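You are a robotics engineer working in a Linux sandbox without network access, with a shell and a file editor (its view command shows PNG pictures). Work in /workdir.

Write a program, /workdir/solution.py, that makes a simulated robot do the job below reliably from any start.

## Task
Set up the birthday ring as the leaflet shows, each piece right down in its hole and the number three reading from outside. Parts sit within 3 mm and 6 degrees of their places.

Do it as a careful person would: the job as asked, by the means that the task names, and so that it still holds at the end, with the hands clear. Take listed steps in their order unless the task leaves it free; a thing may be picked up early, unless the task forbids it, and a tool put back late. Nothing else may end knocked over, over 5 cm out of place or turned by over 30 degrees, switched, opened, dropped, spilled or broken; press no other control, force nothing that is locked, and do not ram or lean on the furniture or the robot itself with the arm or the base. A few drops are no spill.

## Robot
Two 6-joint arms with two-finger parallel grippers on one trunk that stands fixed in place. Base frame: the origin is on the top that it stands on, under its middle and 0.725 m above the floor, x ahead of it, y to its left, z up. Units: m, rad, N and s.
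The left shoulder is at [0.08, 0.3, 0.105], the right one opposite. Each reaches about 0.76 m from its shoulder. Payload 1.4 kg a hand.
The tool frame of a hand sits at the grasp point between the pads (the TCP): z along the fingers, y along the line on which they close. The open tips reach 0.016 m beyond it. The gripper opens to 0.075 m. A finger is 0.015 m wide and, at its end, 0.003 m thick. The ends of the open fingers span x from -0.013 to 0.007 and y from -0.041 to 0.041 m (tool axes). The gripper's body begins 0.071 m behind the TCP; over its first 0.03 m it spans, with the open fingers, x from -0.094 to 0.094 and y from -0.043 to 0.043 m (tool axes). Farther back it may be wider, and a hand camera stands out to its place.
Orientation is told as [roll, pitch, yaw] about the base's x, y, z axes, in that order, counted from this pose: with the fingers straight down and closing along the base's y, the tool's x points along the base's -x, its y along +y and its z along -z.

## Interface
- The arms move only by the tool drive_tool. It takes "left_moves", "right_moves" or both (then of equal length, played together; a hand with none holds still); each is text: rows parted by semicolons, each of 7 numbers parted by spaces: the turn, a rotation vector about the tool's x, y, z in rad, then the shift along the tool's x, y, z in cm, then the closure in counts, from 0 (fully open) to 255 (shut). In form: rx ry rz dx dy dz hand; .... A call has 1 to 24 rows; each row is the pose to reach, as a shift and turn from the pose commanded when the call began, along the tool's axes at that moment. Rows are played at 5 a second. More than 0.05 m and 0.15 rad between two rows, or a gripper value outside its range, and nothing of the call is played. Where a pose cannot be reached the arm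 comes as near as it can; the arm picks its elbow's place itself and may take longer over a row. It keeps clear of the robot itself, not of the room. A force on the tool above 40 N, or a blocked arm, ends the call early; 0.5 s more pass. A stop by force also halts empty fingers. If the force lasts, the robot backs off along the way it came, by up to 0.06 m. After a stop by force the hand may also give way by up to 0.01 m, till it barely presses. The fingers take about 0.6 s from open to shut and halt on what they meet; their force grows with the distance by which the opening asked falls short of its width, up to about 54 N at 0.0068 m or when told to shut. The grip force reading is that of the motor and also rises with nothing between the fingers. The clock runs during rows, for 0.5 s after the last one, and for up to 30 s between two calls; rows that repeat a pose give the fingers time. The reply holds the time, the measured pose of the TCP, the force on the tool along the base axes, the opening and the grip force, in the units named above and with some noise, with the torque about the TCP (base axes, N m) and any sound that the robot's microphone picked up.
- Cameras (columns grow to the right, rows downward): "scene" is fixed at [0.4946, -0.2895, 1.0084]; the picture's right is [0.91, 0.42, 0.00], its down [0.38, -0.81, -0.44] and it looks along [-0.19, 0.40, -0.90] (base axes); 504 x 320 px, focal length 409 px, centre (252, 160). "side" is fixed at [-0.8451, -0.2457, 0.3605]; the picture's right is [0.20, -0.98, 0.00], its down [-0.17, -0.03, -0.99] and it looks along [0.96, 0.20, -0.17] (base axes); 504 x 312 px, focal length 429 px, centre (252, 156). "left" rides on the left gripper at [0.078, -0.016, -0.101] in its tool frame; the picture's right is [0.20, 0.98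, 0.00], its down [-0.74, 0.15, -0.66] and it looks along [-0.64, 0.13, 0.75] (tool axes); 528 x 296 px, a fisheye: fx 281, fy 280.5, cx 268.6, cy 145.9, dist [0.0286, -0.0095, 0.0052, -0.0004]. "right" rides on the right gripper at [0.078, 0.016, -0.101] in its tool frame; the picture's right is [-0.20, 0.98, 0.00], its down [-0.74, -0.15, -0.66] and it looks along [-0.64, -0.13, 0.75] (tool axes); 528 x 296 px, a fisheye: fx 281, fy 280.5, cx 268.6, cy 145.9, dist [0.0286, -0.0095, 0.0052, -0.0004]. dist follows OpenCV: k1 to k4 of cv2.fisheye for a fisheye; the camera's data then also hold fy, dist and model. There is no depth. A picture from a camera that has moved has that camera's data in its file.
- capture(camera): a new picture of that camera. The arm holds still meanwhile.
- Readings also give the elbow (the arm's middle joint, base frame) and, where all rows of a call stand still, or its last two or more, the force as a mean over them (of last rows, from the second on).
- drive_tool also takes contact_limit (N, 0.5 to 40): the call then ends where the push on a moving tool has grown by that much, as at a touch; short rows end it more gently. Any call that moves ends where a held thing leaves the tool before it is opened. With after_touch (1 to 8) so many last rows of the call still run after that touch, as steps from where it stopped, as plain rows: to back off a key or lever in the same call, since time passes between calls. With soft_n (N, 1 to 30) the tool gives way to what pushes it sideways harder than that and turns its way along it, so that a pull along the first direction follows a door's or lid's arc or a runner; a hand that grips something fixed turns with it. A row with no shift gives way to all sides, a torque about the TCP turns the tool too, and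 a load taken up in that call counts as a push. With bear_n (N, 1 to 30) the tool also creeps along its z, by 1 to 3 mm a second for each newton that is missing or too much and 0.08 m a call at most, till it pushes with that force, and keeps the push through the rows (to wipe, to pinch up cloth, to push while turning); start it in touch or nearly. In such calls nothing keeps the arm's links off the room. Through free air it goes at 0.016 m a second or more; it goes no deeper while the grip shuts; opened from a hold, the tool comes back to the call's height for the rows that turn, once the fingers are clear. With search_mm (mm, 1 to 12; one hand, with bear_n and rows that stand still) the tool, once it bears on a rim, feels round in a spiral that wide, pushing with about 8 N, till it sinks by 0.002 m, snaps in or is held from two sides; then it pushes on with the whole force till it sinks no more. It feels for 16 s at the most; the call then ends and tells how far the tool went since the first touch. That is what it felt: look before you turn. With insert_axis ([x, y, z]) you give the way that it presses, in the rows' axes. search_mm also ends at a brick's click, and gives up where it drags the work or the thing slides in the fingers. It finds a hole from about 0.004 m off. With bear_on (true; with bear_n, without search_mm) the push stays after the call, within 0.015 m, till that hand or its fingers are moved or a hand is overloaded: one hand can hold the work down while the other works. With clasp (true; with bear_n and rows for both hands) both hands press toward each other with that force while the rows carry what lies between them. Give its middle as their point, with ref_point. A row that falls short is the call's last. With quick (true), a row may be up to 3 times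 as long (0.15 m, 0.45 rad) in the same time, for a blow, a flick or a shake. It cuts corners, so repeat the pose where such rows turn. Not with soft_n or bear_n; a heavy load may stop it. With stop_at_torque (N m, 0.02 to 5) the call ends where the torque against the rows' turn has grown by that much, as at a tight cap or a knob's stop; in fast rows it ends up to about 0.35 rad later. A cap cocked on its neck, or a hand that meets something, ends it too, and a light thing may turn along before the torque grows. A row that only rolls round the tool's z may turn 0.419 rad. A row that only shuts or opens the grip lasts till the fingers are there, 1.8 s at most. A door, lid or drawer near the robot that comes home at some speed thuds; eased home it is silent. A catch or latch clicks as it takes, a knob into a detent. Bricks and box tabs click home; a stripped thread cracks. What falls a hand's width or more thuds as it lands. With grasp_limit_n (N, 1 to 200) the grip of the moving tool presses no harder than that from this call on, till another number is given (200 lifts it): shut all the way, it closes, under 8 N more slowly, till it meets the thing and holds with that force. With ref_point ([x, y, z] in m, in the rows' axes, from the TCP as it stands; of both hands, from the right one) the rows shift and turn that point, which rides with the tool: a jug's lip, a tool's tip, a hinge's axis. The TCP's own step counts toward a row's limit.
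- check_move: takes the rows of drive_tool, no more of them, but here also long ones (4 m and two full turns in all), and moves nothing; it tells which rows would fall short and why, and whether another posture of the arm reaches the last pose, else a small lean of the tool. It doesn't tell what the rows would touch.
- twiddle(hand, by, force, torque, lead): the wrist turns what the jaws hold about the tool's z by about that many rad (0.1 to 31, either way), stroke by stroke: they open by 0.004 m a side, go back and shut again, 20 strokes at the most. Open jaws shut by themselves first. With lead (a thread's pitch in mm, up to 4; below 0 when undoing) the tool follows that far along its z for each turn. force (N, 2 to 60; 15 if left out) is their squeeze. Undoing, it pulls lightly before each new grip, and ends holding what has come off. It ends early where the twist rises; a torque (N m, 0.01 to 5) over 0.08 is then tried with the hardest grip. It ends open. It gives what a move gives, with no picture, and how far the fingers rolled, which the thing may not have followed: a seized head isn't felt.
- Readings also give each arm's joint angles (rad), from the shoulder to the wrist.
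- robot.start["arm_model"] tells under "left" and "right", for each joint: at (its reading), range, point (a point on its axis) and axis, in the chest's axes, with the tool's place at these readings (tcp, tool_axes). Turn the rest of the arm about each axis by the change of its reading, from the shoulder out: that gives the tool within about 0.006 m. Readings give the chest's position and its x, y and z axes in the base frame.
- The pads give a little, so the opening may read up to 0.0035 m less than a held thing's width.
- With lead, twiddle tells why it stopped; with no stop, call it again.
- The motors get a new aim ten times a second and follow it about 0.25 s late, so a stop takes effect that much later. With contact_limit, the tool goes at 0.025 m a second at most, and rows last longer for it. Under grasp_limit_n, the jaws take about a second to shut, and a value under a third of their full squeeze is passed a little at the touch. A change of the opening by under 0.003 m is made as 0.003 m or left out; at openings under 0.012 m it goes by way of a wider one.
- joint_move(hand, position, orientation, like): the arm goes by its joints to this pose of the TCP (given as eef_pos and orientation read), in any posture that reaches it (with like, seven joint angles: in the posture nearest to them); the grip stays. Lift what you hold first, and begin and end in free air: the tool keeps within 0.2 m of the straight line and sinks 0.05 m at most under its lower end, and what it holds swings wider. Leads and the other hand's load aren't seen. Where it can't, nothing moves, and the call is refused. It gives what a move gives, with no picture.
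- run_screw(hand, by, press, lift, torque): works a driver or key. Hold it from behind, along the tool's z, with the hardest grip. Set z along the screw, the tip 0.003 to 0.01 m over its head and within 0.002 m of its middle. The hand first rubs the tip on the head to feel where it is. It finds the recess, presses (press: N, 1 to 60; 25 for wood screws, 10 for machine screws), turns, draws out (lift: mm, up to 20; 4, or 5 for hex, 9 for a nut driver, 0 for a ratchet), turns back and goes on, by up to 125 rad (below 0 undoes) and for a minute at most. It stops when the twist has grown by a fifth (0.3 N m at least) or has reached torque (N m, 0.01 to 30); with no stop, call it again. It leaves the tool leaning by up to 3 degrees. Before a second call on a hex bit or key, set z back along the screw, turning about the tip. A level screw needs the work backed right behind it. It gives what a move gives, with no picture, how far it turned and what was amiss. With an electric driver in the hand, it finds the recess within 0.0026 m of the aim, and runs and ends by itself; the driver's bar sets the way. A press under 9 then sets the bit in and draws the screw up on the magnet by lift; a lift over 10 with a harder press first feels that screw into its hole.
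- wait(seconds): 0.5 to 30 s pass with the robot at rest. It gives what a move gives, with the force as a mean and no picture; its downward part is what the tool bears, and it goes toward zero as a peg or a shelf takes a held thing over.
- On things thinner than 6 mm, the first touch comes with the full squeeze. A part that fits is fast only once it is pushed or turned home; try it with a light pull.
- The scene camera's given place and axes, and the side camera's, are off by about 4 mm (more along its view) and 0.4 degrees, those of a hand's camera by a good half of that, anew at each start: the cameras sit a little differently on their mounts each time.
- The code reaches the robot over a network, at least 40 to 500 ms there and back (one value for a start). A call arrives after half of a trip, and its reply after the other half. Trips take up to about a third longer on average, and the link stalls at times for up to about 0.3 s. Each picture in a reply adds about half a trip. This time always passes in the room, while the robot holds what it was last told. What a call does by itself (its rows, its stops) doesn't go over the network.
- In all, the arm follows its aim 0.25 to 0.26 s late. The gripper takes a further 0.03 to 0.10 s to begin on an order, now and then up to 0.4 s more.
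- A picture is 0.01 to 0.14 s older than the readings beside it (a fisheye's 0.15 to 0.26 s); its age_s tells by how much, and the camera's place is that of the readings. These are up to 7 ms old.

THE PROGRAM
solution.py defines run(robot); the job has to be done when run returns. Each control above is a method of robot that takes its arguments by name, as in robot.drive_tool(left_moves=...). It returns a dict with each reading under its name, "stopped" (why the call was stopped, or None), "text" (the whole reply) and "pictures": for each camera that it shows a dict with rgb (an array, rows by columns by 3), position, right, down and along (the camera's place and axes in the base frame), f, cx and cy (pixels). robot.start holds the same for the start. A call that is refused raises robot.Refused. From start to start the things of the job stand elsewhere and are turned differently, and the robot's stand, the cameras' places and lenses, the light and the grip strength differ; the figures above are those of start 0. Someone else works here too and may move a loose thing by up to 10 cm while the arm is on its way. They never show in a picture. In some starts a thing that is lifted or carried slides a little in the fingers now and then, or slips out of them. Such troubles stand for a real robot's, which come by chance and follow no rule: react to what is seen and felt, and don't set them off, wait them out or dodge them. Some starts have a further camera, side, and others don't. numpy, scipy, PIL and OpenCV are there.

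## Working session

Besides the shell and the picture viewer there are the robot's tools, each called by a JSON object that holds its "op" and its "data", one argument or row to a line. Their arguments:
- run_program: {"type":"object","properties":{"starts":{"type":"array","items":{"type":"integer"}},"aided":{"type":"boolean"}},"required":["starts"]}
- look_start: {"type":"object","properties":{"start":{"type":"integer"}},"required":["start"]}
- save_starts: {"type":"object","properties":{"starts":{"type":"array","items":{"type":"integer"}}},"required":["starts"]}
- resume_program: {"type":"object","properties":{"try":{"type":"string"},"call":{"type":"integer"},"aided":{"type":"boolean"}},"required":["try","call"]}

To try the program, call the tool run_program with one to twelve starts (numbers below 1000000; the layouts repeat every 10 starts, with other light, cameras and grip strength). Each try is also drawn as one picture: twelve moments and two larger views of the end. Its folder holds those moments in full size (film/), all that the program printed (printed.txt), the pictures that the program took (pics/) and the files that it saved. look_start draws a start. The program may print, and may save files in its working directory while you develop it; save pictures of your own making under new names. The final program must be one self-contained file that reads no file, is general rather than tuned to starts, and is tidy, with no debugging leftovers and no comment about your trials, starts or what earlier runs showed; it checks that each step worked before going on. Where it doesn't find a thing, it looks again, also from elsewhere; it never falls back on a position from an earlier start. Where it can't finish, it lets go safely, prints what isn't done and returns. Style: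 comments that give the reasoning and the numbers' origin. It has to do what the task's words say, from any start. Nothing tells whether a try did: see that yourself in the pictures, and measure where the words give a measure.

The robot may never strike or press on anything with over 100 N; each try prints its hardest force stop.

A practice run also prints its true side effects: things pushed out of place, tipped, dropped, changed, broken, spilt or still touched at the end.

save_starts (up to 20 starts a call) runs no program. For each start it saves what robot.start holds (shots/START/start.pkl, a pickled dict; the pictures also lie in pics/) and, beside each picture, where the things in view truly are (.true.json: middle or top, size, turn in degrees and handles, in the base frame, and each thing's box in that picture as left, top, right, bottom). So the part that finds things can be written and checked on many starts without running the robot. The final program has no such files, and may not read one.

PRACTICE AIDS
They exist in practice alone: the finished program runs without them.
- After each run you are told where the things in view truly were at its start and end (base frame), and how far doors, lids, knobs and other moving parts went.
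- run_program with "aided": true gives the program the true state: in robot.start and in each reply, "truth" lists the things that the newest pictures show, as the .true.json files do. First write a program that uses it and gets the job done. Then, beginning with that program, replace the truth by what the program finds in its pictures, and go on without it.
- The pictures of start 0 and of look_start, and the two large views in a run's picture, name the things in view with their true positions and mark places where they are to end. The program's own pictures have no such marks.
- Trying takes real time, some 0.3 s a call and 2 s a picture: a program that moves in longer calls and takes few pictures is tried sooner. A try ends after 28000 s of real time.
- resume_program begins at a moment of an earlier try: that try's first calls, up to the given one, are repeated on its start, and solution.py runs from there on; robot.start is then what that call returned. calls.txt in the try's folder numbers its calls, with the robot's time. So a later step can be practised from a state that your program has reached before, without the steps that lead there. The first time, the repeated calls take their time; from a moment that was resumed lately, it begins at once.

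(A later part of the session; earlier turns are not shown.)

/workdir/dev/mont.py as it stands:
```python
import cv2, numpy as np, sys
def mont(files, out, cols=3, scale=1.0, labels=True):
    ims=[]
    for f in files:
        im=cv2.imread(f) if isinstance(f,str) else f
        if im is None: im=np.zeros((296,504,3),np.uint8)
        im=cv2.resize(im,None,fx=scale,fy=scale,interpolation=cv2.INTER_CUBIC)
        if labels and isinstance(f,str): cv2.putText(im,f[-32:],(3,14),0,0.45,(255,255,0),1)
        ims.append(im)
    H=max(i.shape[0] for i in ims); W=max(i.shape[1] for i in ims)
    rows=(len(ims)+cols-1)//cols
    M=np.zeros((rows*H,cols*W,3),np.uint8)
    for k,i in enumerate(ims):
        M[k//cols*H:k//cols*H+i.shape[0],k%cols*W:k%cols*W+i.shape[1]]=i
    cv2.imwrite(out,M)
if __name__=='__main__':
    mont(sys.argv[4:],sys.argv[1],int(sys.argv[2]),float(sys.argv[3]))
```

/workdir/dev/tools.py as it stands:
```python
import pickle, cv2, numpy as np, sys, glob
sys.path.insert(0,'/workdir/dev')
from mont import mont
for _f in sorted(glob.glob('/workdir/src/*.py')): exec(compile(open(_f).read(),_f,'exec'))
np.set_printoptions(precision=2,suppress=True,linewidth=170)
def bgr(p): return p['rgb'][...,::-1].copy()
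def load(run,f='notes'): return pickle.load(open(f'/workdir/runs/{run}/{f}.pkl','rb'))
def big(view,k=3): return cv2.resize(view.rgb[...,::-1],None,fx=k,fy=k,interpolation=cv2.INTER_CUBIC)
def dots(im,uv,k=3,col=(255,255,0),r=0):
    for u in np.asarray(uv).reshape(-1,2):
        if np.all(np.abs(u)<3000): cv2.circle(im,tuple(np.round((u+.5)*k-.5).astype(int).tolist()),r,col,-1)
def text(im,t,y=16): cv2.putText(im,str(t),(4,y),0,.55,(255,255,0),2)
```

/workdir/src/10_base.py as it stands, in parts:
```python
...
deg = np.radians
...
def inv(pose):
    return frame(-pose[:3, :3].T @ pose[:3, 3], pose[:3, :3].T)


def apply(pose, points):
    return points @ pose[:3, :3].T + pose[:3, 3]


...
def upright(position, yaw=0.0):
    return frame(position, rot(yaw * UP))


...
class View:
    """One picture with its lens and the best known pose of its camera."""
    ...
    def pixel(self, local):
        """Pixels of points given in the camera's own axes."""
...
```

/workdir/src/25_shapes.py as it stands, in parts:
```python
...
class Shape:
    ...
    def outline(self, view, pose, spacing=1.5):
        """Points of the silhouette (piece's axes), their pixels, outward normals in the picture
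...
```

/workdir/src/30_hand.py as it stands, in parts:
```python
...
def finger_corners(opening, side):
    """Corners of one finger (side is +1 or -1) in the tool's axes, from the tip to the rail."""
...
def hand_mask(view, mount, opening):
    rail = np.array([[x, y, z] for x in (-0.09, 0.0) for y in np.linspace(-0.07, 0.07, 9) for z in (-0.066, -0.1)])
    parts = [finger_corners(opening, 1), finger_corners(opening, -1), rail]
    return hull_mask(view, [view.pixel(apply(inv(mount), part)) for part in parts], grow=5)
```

View /workdir/v/a.png

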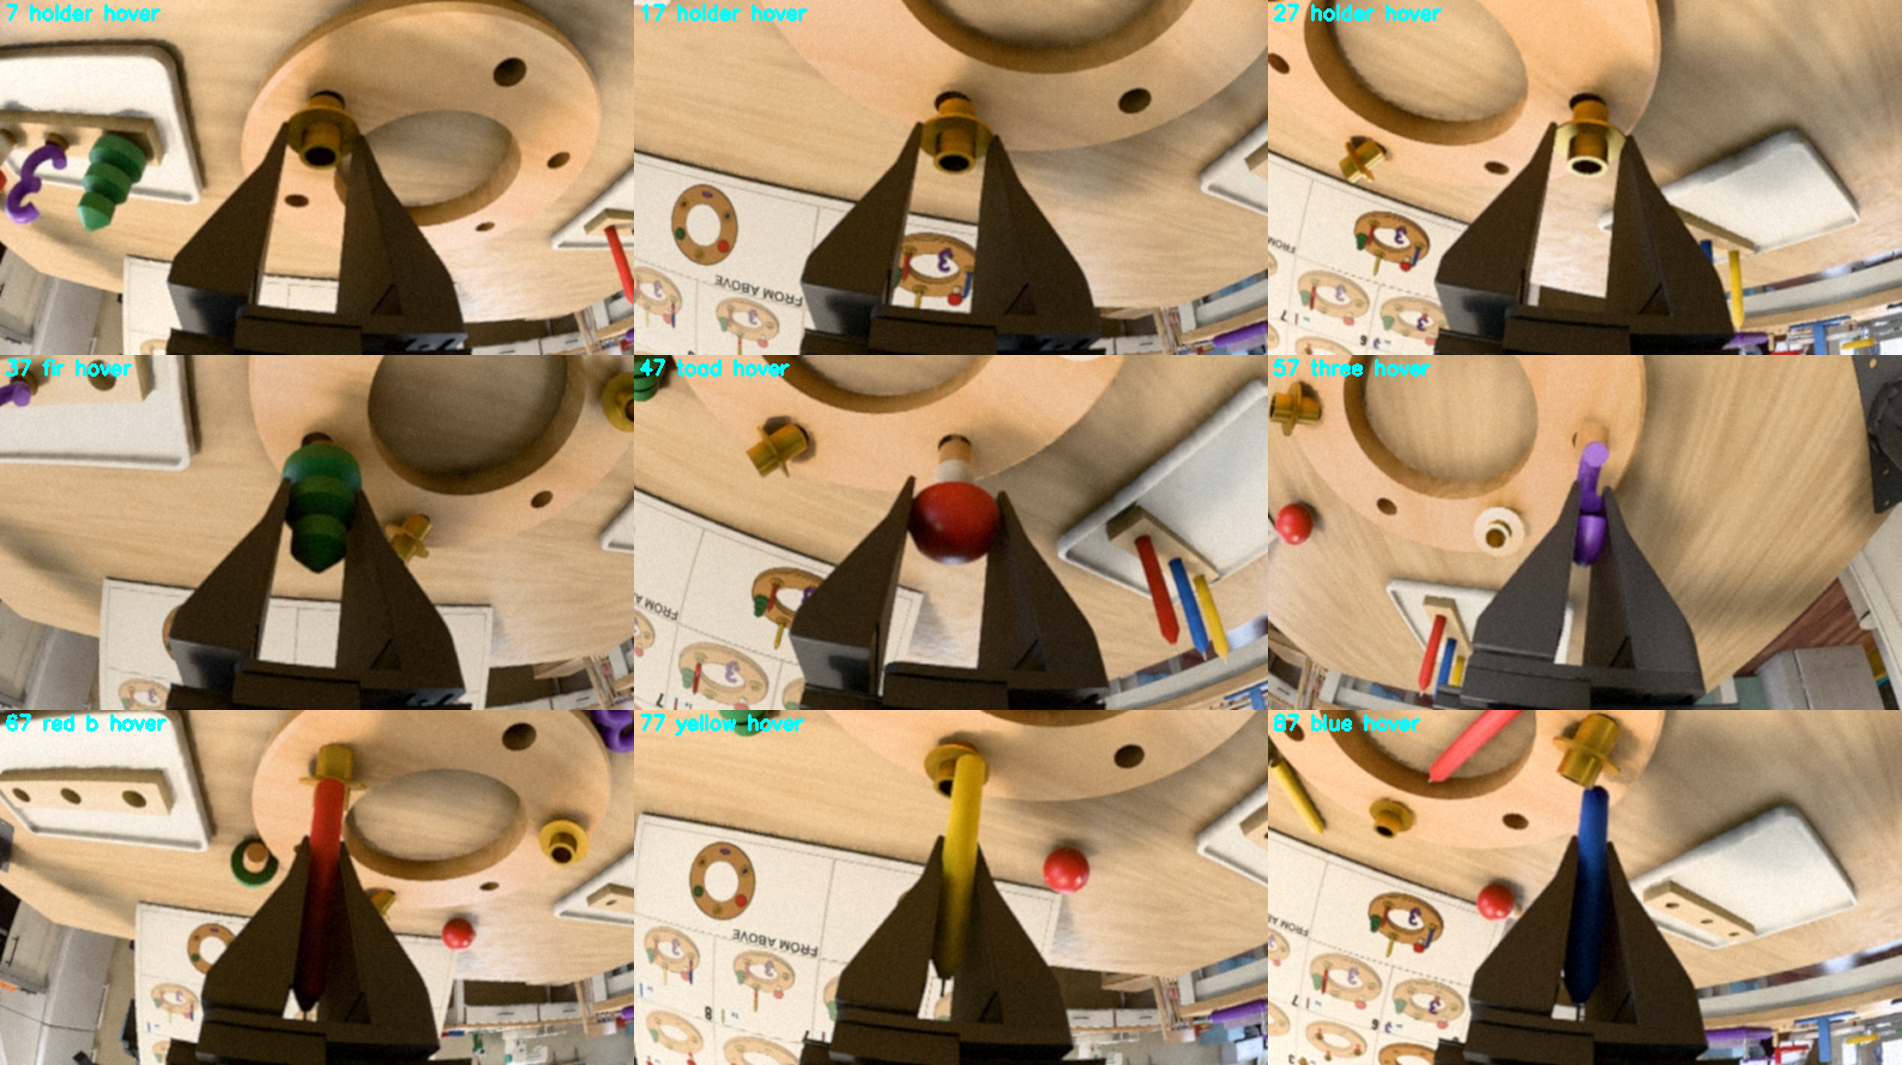

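```bash
cd /workdir && cat > /tmp/a.py <<'E'
exec(open('dev/tools.py').read())
N=load('007_start1')
ims=[]
for i in (7,37,57,87,1,31):
    tag,pic,cam,mount,op,truth=N[i]
    v=View(pic); v.pose=cam; im=big(v,2)
    m=hand_mask(v,mount,op).astype(np.uint8)
    cs,_=cv2.findContours(m,cv2.RETR_LIST,cv2.CHAIN_APPROX_NONE)
    for c in cs: dots(im,c[:,0],2,(0,255,0))
    for s in (1,-1): dots(im,v.pixel(apply(inv(mount),finger_corners(op,s))),2,(0,0,255),2)
    for t in truth:
        for key,sh in (('holder',HOLDER),('fir',TREE),('toad',TOADSTOOL),('three',THREE),('birthday candle',CANDLE)):
            if key in t['name'] and t['tilt']<5:
                P=upright(np.r_[t['centre'][:2],t['foot_top_z'][0]],deg(t['yaw']))
                p,px,nr,ow=sh.outline(v,inv(cam)@P); dots(im,px,2)
    text(im,f'{i} {tag} {op}'); ims.append(im)
mont(ims,'v/a.png',2,.95)
E
python3 /tmp/a.py
```

```text
(no output)
```

View /workdir/v/a.png

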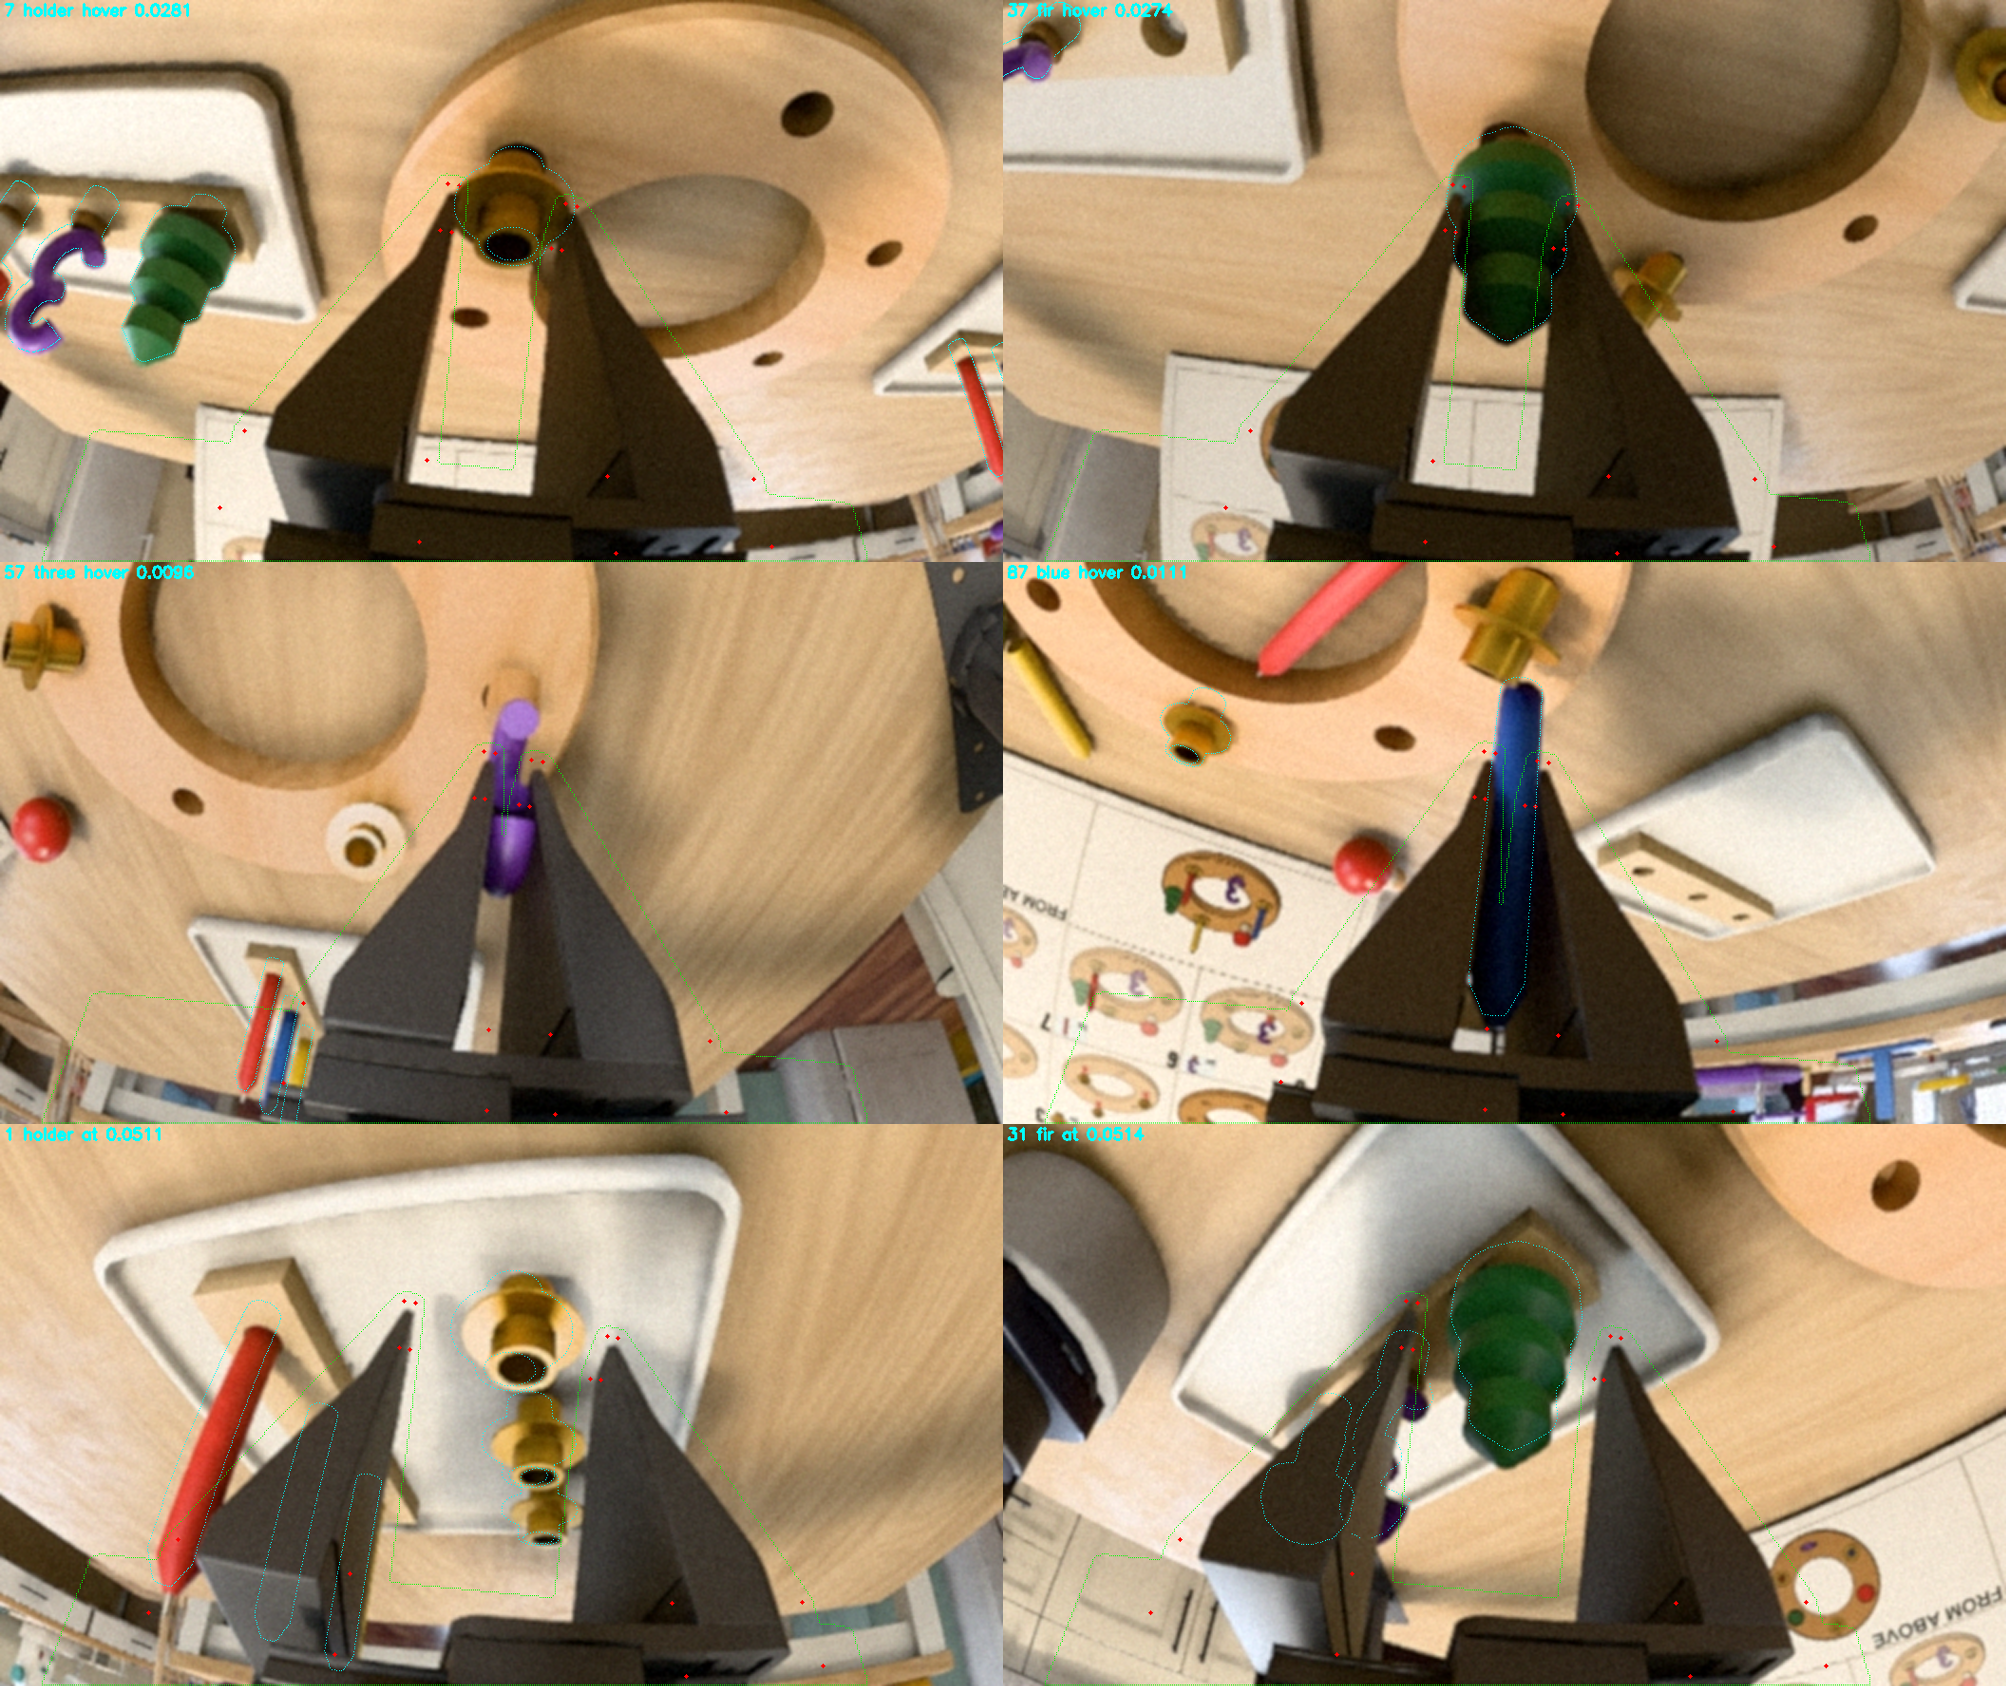

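```bash
cd /workdir && python3 - <<'E'
import cv2,glob,sys
sys.path.insert(0,'dev')
from mont import mont
fs=sorted(glob.glob('runs/007_start1/film/*.png')); print(cv2.imread(fs[0]).shape)
import json
for s in (0,1,2,3,4,5,6,7,8):
    print(s,[f.split('_')[-1] for f in glob.glob(f'shots/{s}/pics/*.png')])
mont([fs[i] for i in (2,3,6,8)]+['shots/0/pics/000_side.png','shots/1/pics/000_side.png'],'v/a.png',2,1.7)
E
```

```text
(400, 640, 3)
0 ['scene.png', 'left.png', 'right.png', 'side.png']
1 ['scene.png', 'left.png', 'right.png', 'side.png']
2 ['scene.png', 'left.png', 'right.png', 'side.png']
3 ['scene.png', 'left.png', 'right.png', 'side.png']
4 ['scene.png', 'left.png', 'right.png', 'side.png']
5 ['scene.png', 'left.png', 'right.png', 'side.png']
6 ['scene.png', 'left.png', 'right.png', 'side.png']
7 ['scene.png', 'left.png', 'right.png', 'side.png']
8 ['scene.png', 'left.png', 'right.png', 'side.png']
```

View /workdir/v/a.png

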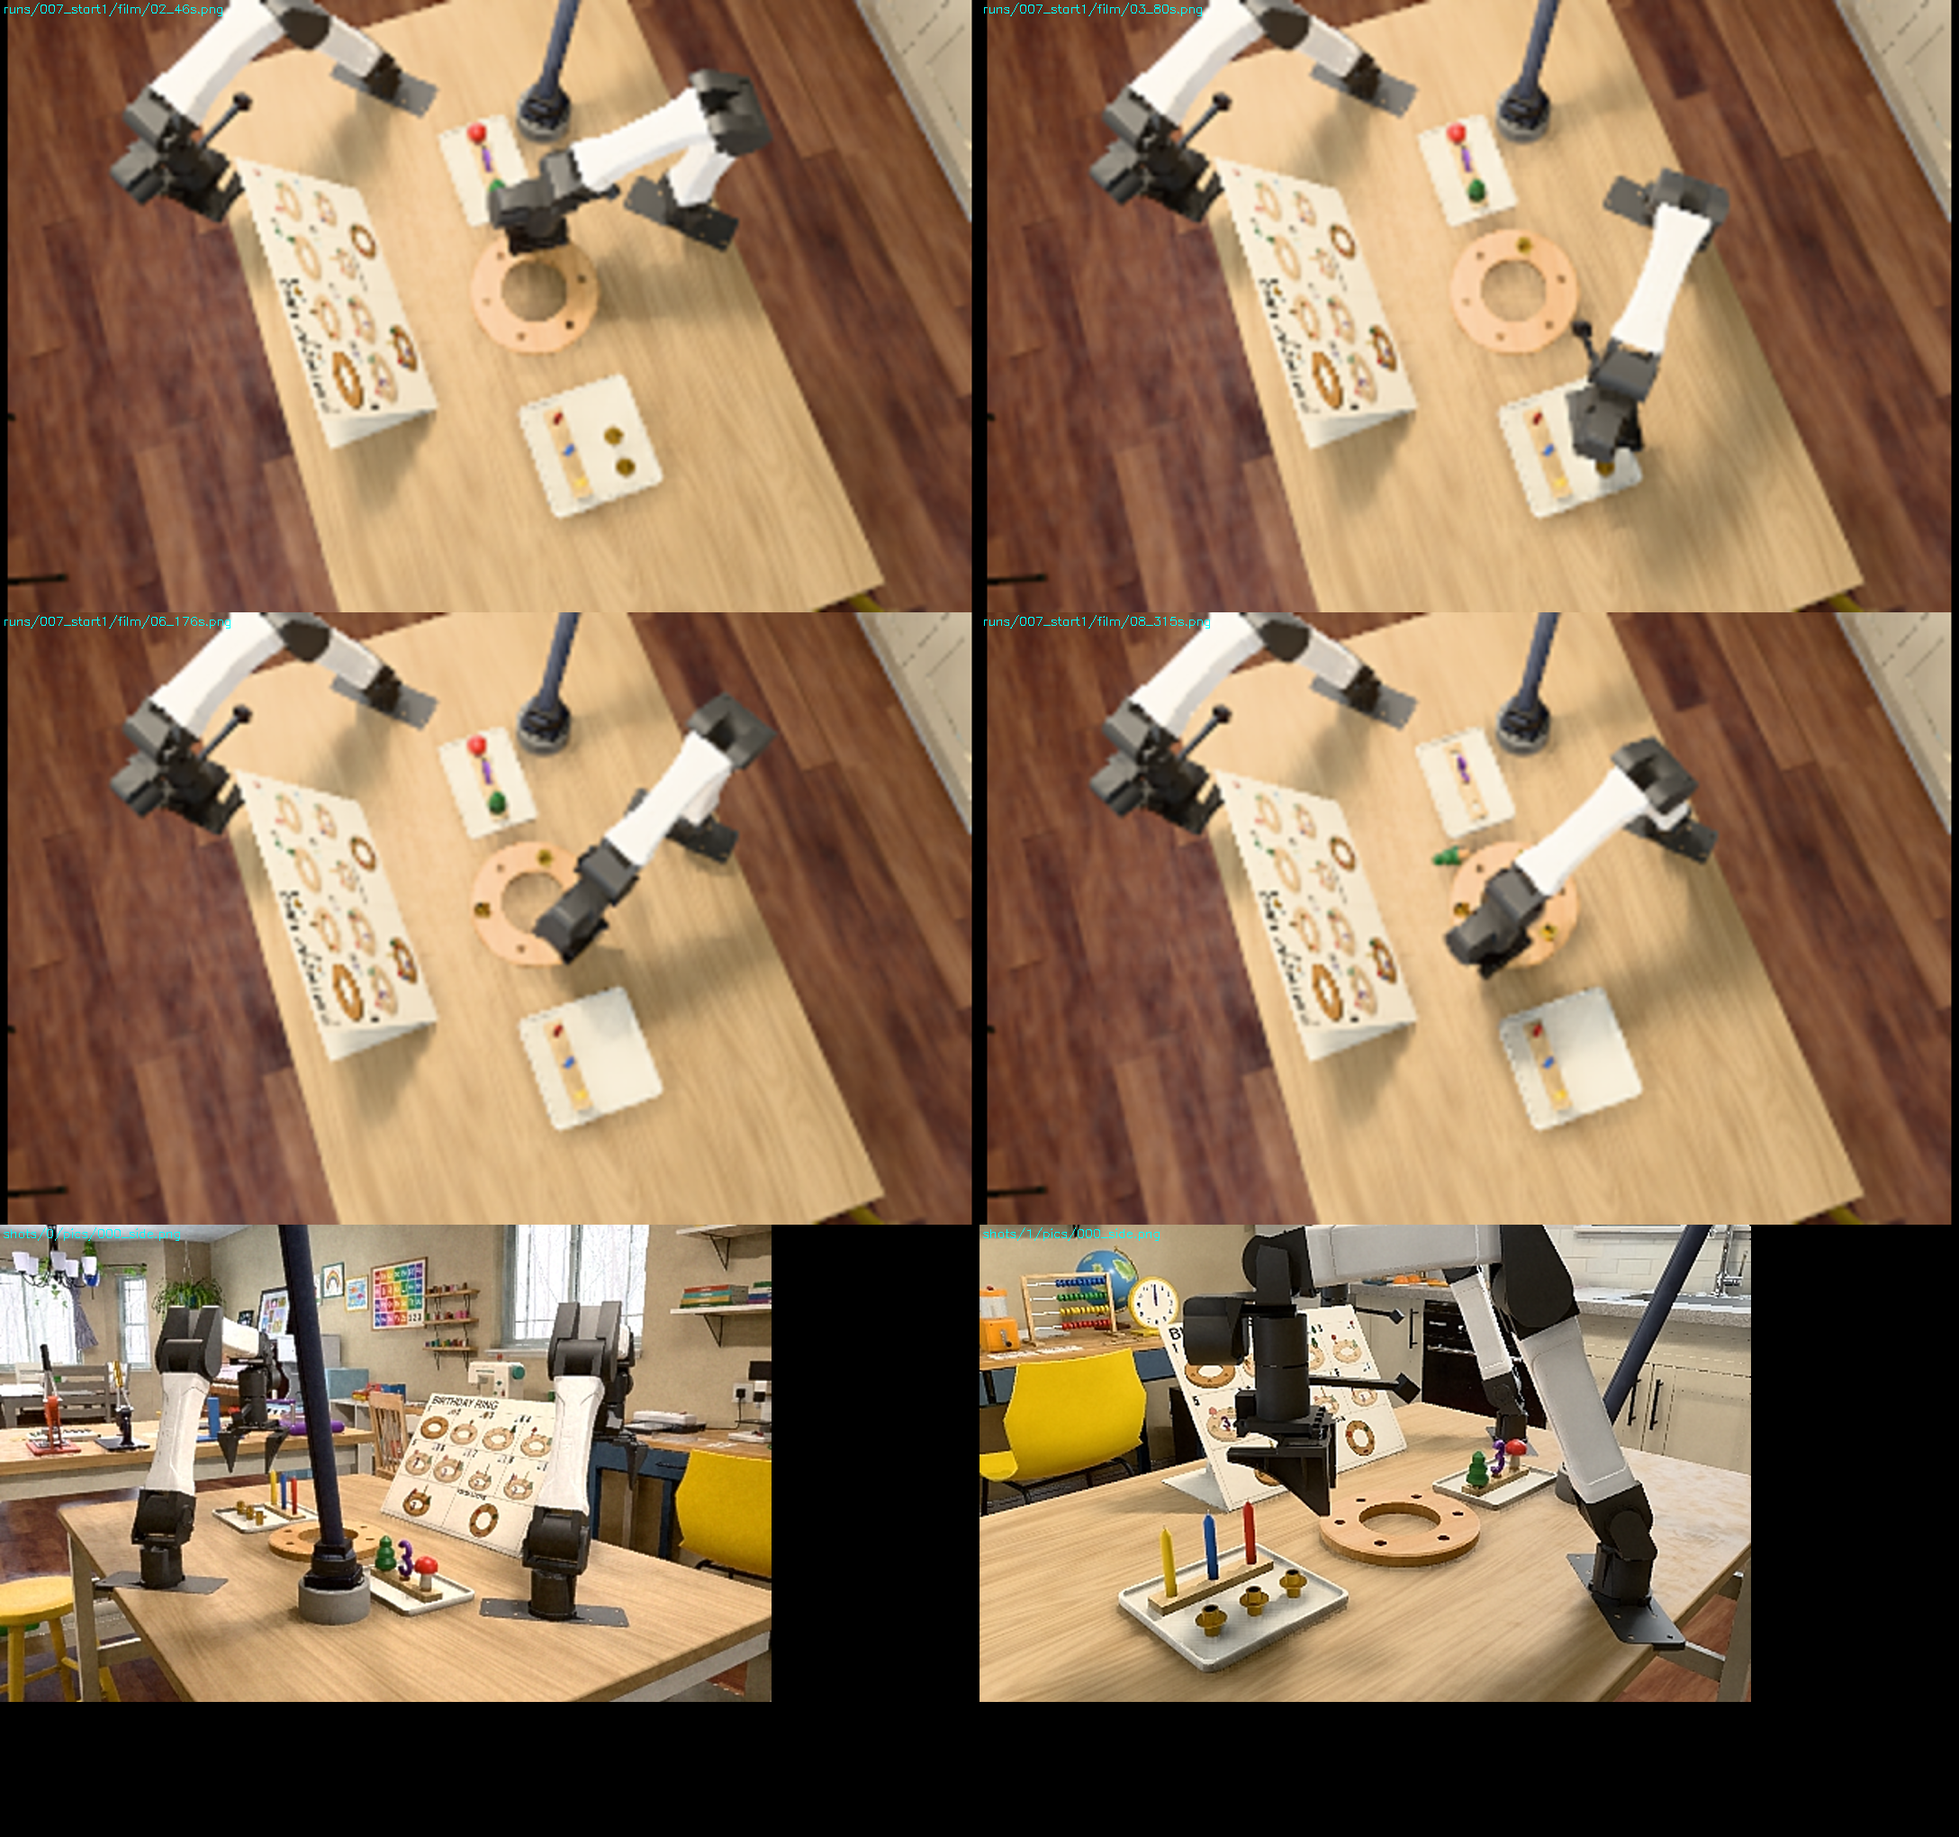

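```bash
cd /workdir && cat > /tmp/a.py <<'E'
exec(open('dev/tools.py').read())
def tints(rgb):
    c=cv2.GaussianBlur(rgb.astype(np.float32),(0,0),0.8); c=c/(c.max(2,keepdims=True)+12); r,g,b=np.moveaxis(c,2,0)
    return dict(red=(r-np.maximum(g,b)-.3)/.4,green=(g-np.maximum(r,b))/.3,blue=np.minimum(b-r,3*(g-r)+.1)/.5,purple=(np.minimum(r,b)-g)/.3,yellow=(np.minimum(r,g)-b-.2)/.5)
N=load('007_start1')
pics=[N[0][1],N[30][1],N[57][1],N[77][1]]
for s in (2,4):
    L=[e for e in load(f'004_start{s}','log') if e[0]=='cap' and e[1]!='scene']
    pics+= [list(L[i][4]['pictures'].values())[0] for i in (-1,-3)]
ims=[]
for p in pics:
    T=tints(p['rgb']); u=lambda x:(np.clip(x,0,1)*255).astype(np.uint8)
    ims+=[bgr(p),np.dstack([u(T['blue']),u(T['green']),u(T['red'])]),np.dstack([u(T['purple']),u(T['yellow']),u(T['yellow'])])]
mont(ims,'v/a.png',3,.85)
E
python3 /tmp/a.py
```

```text
(no output)
```

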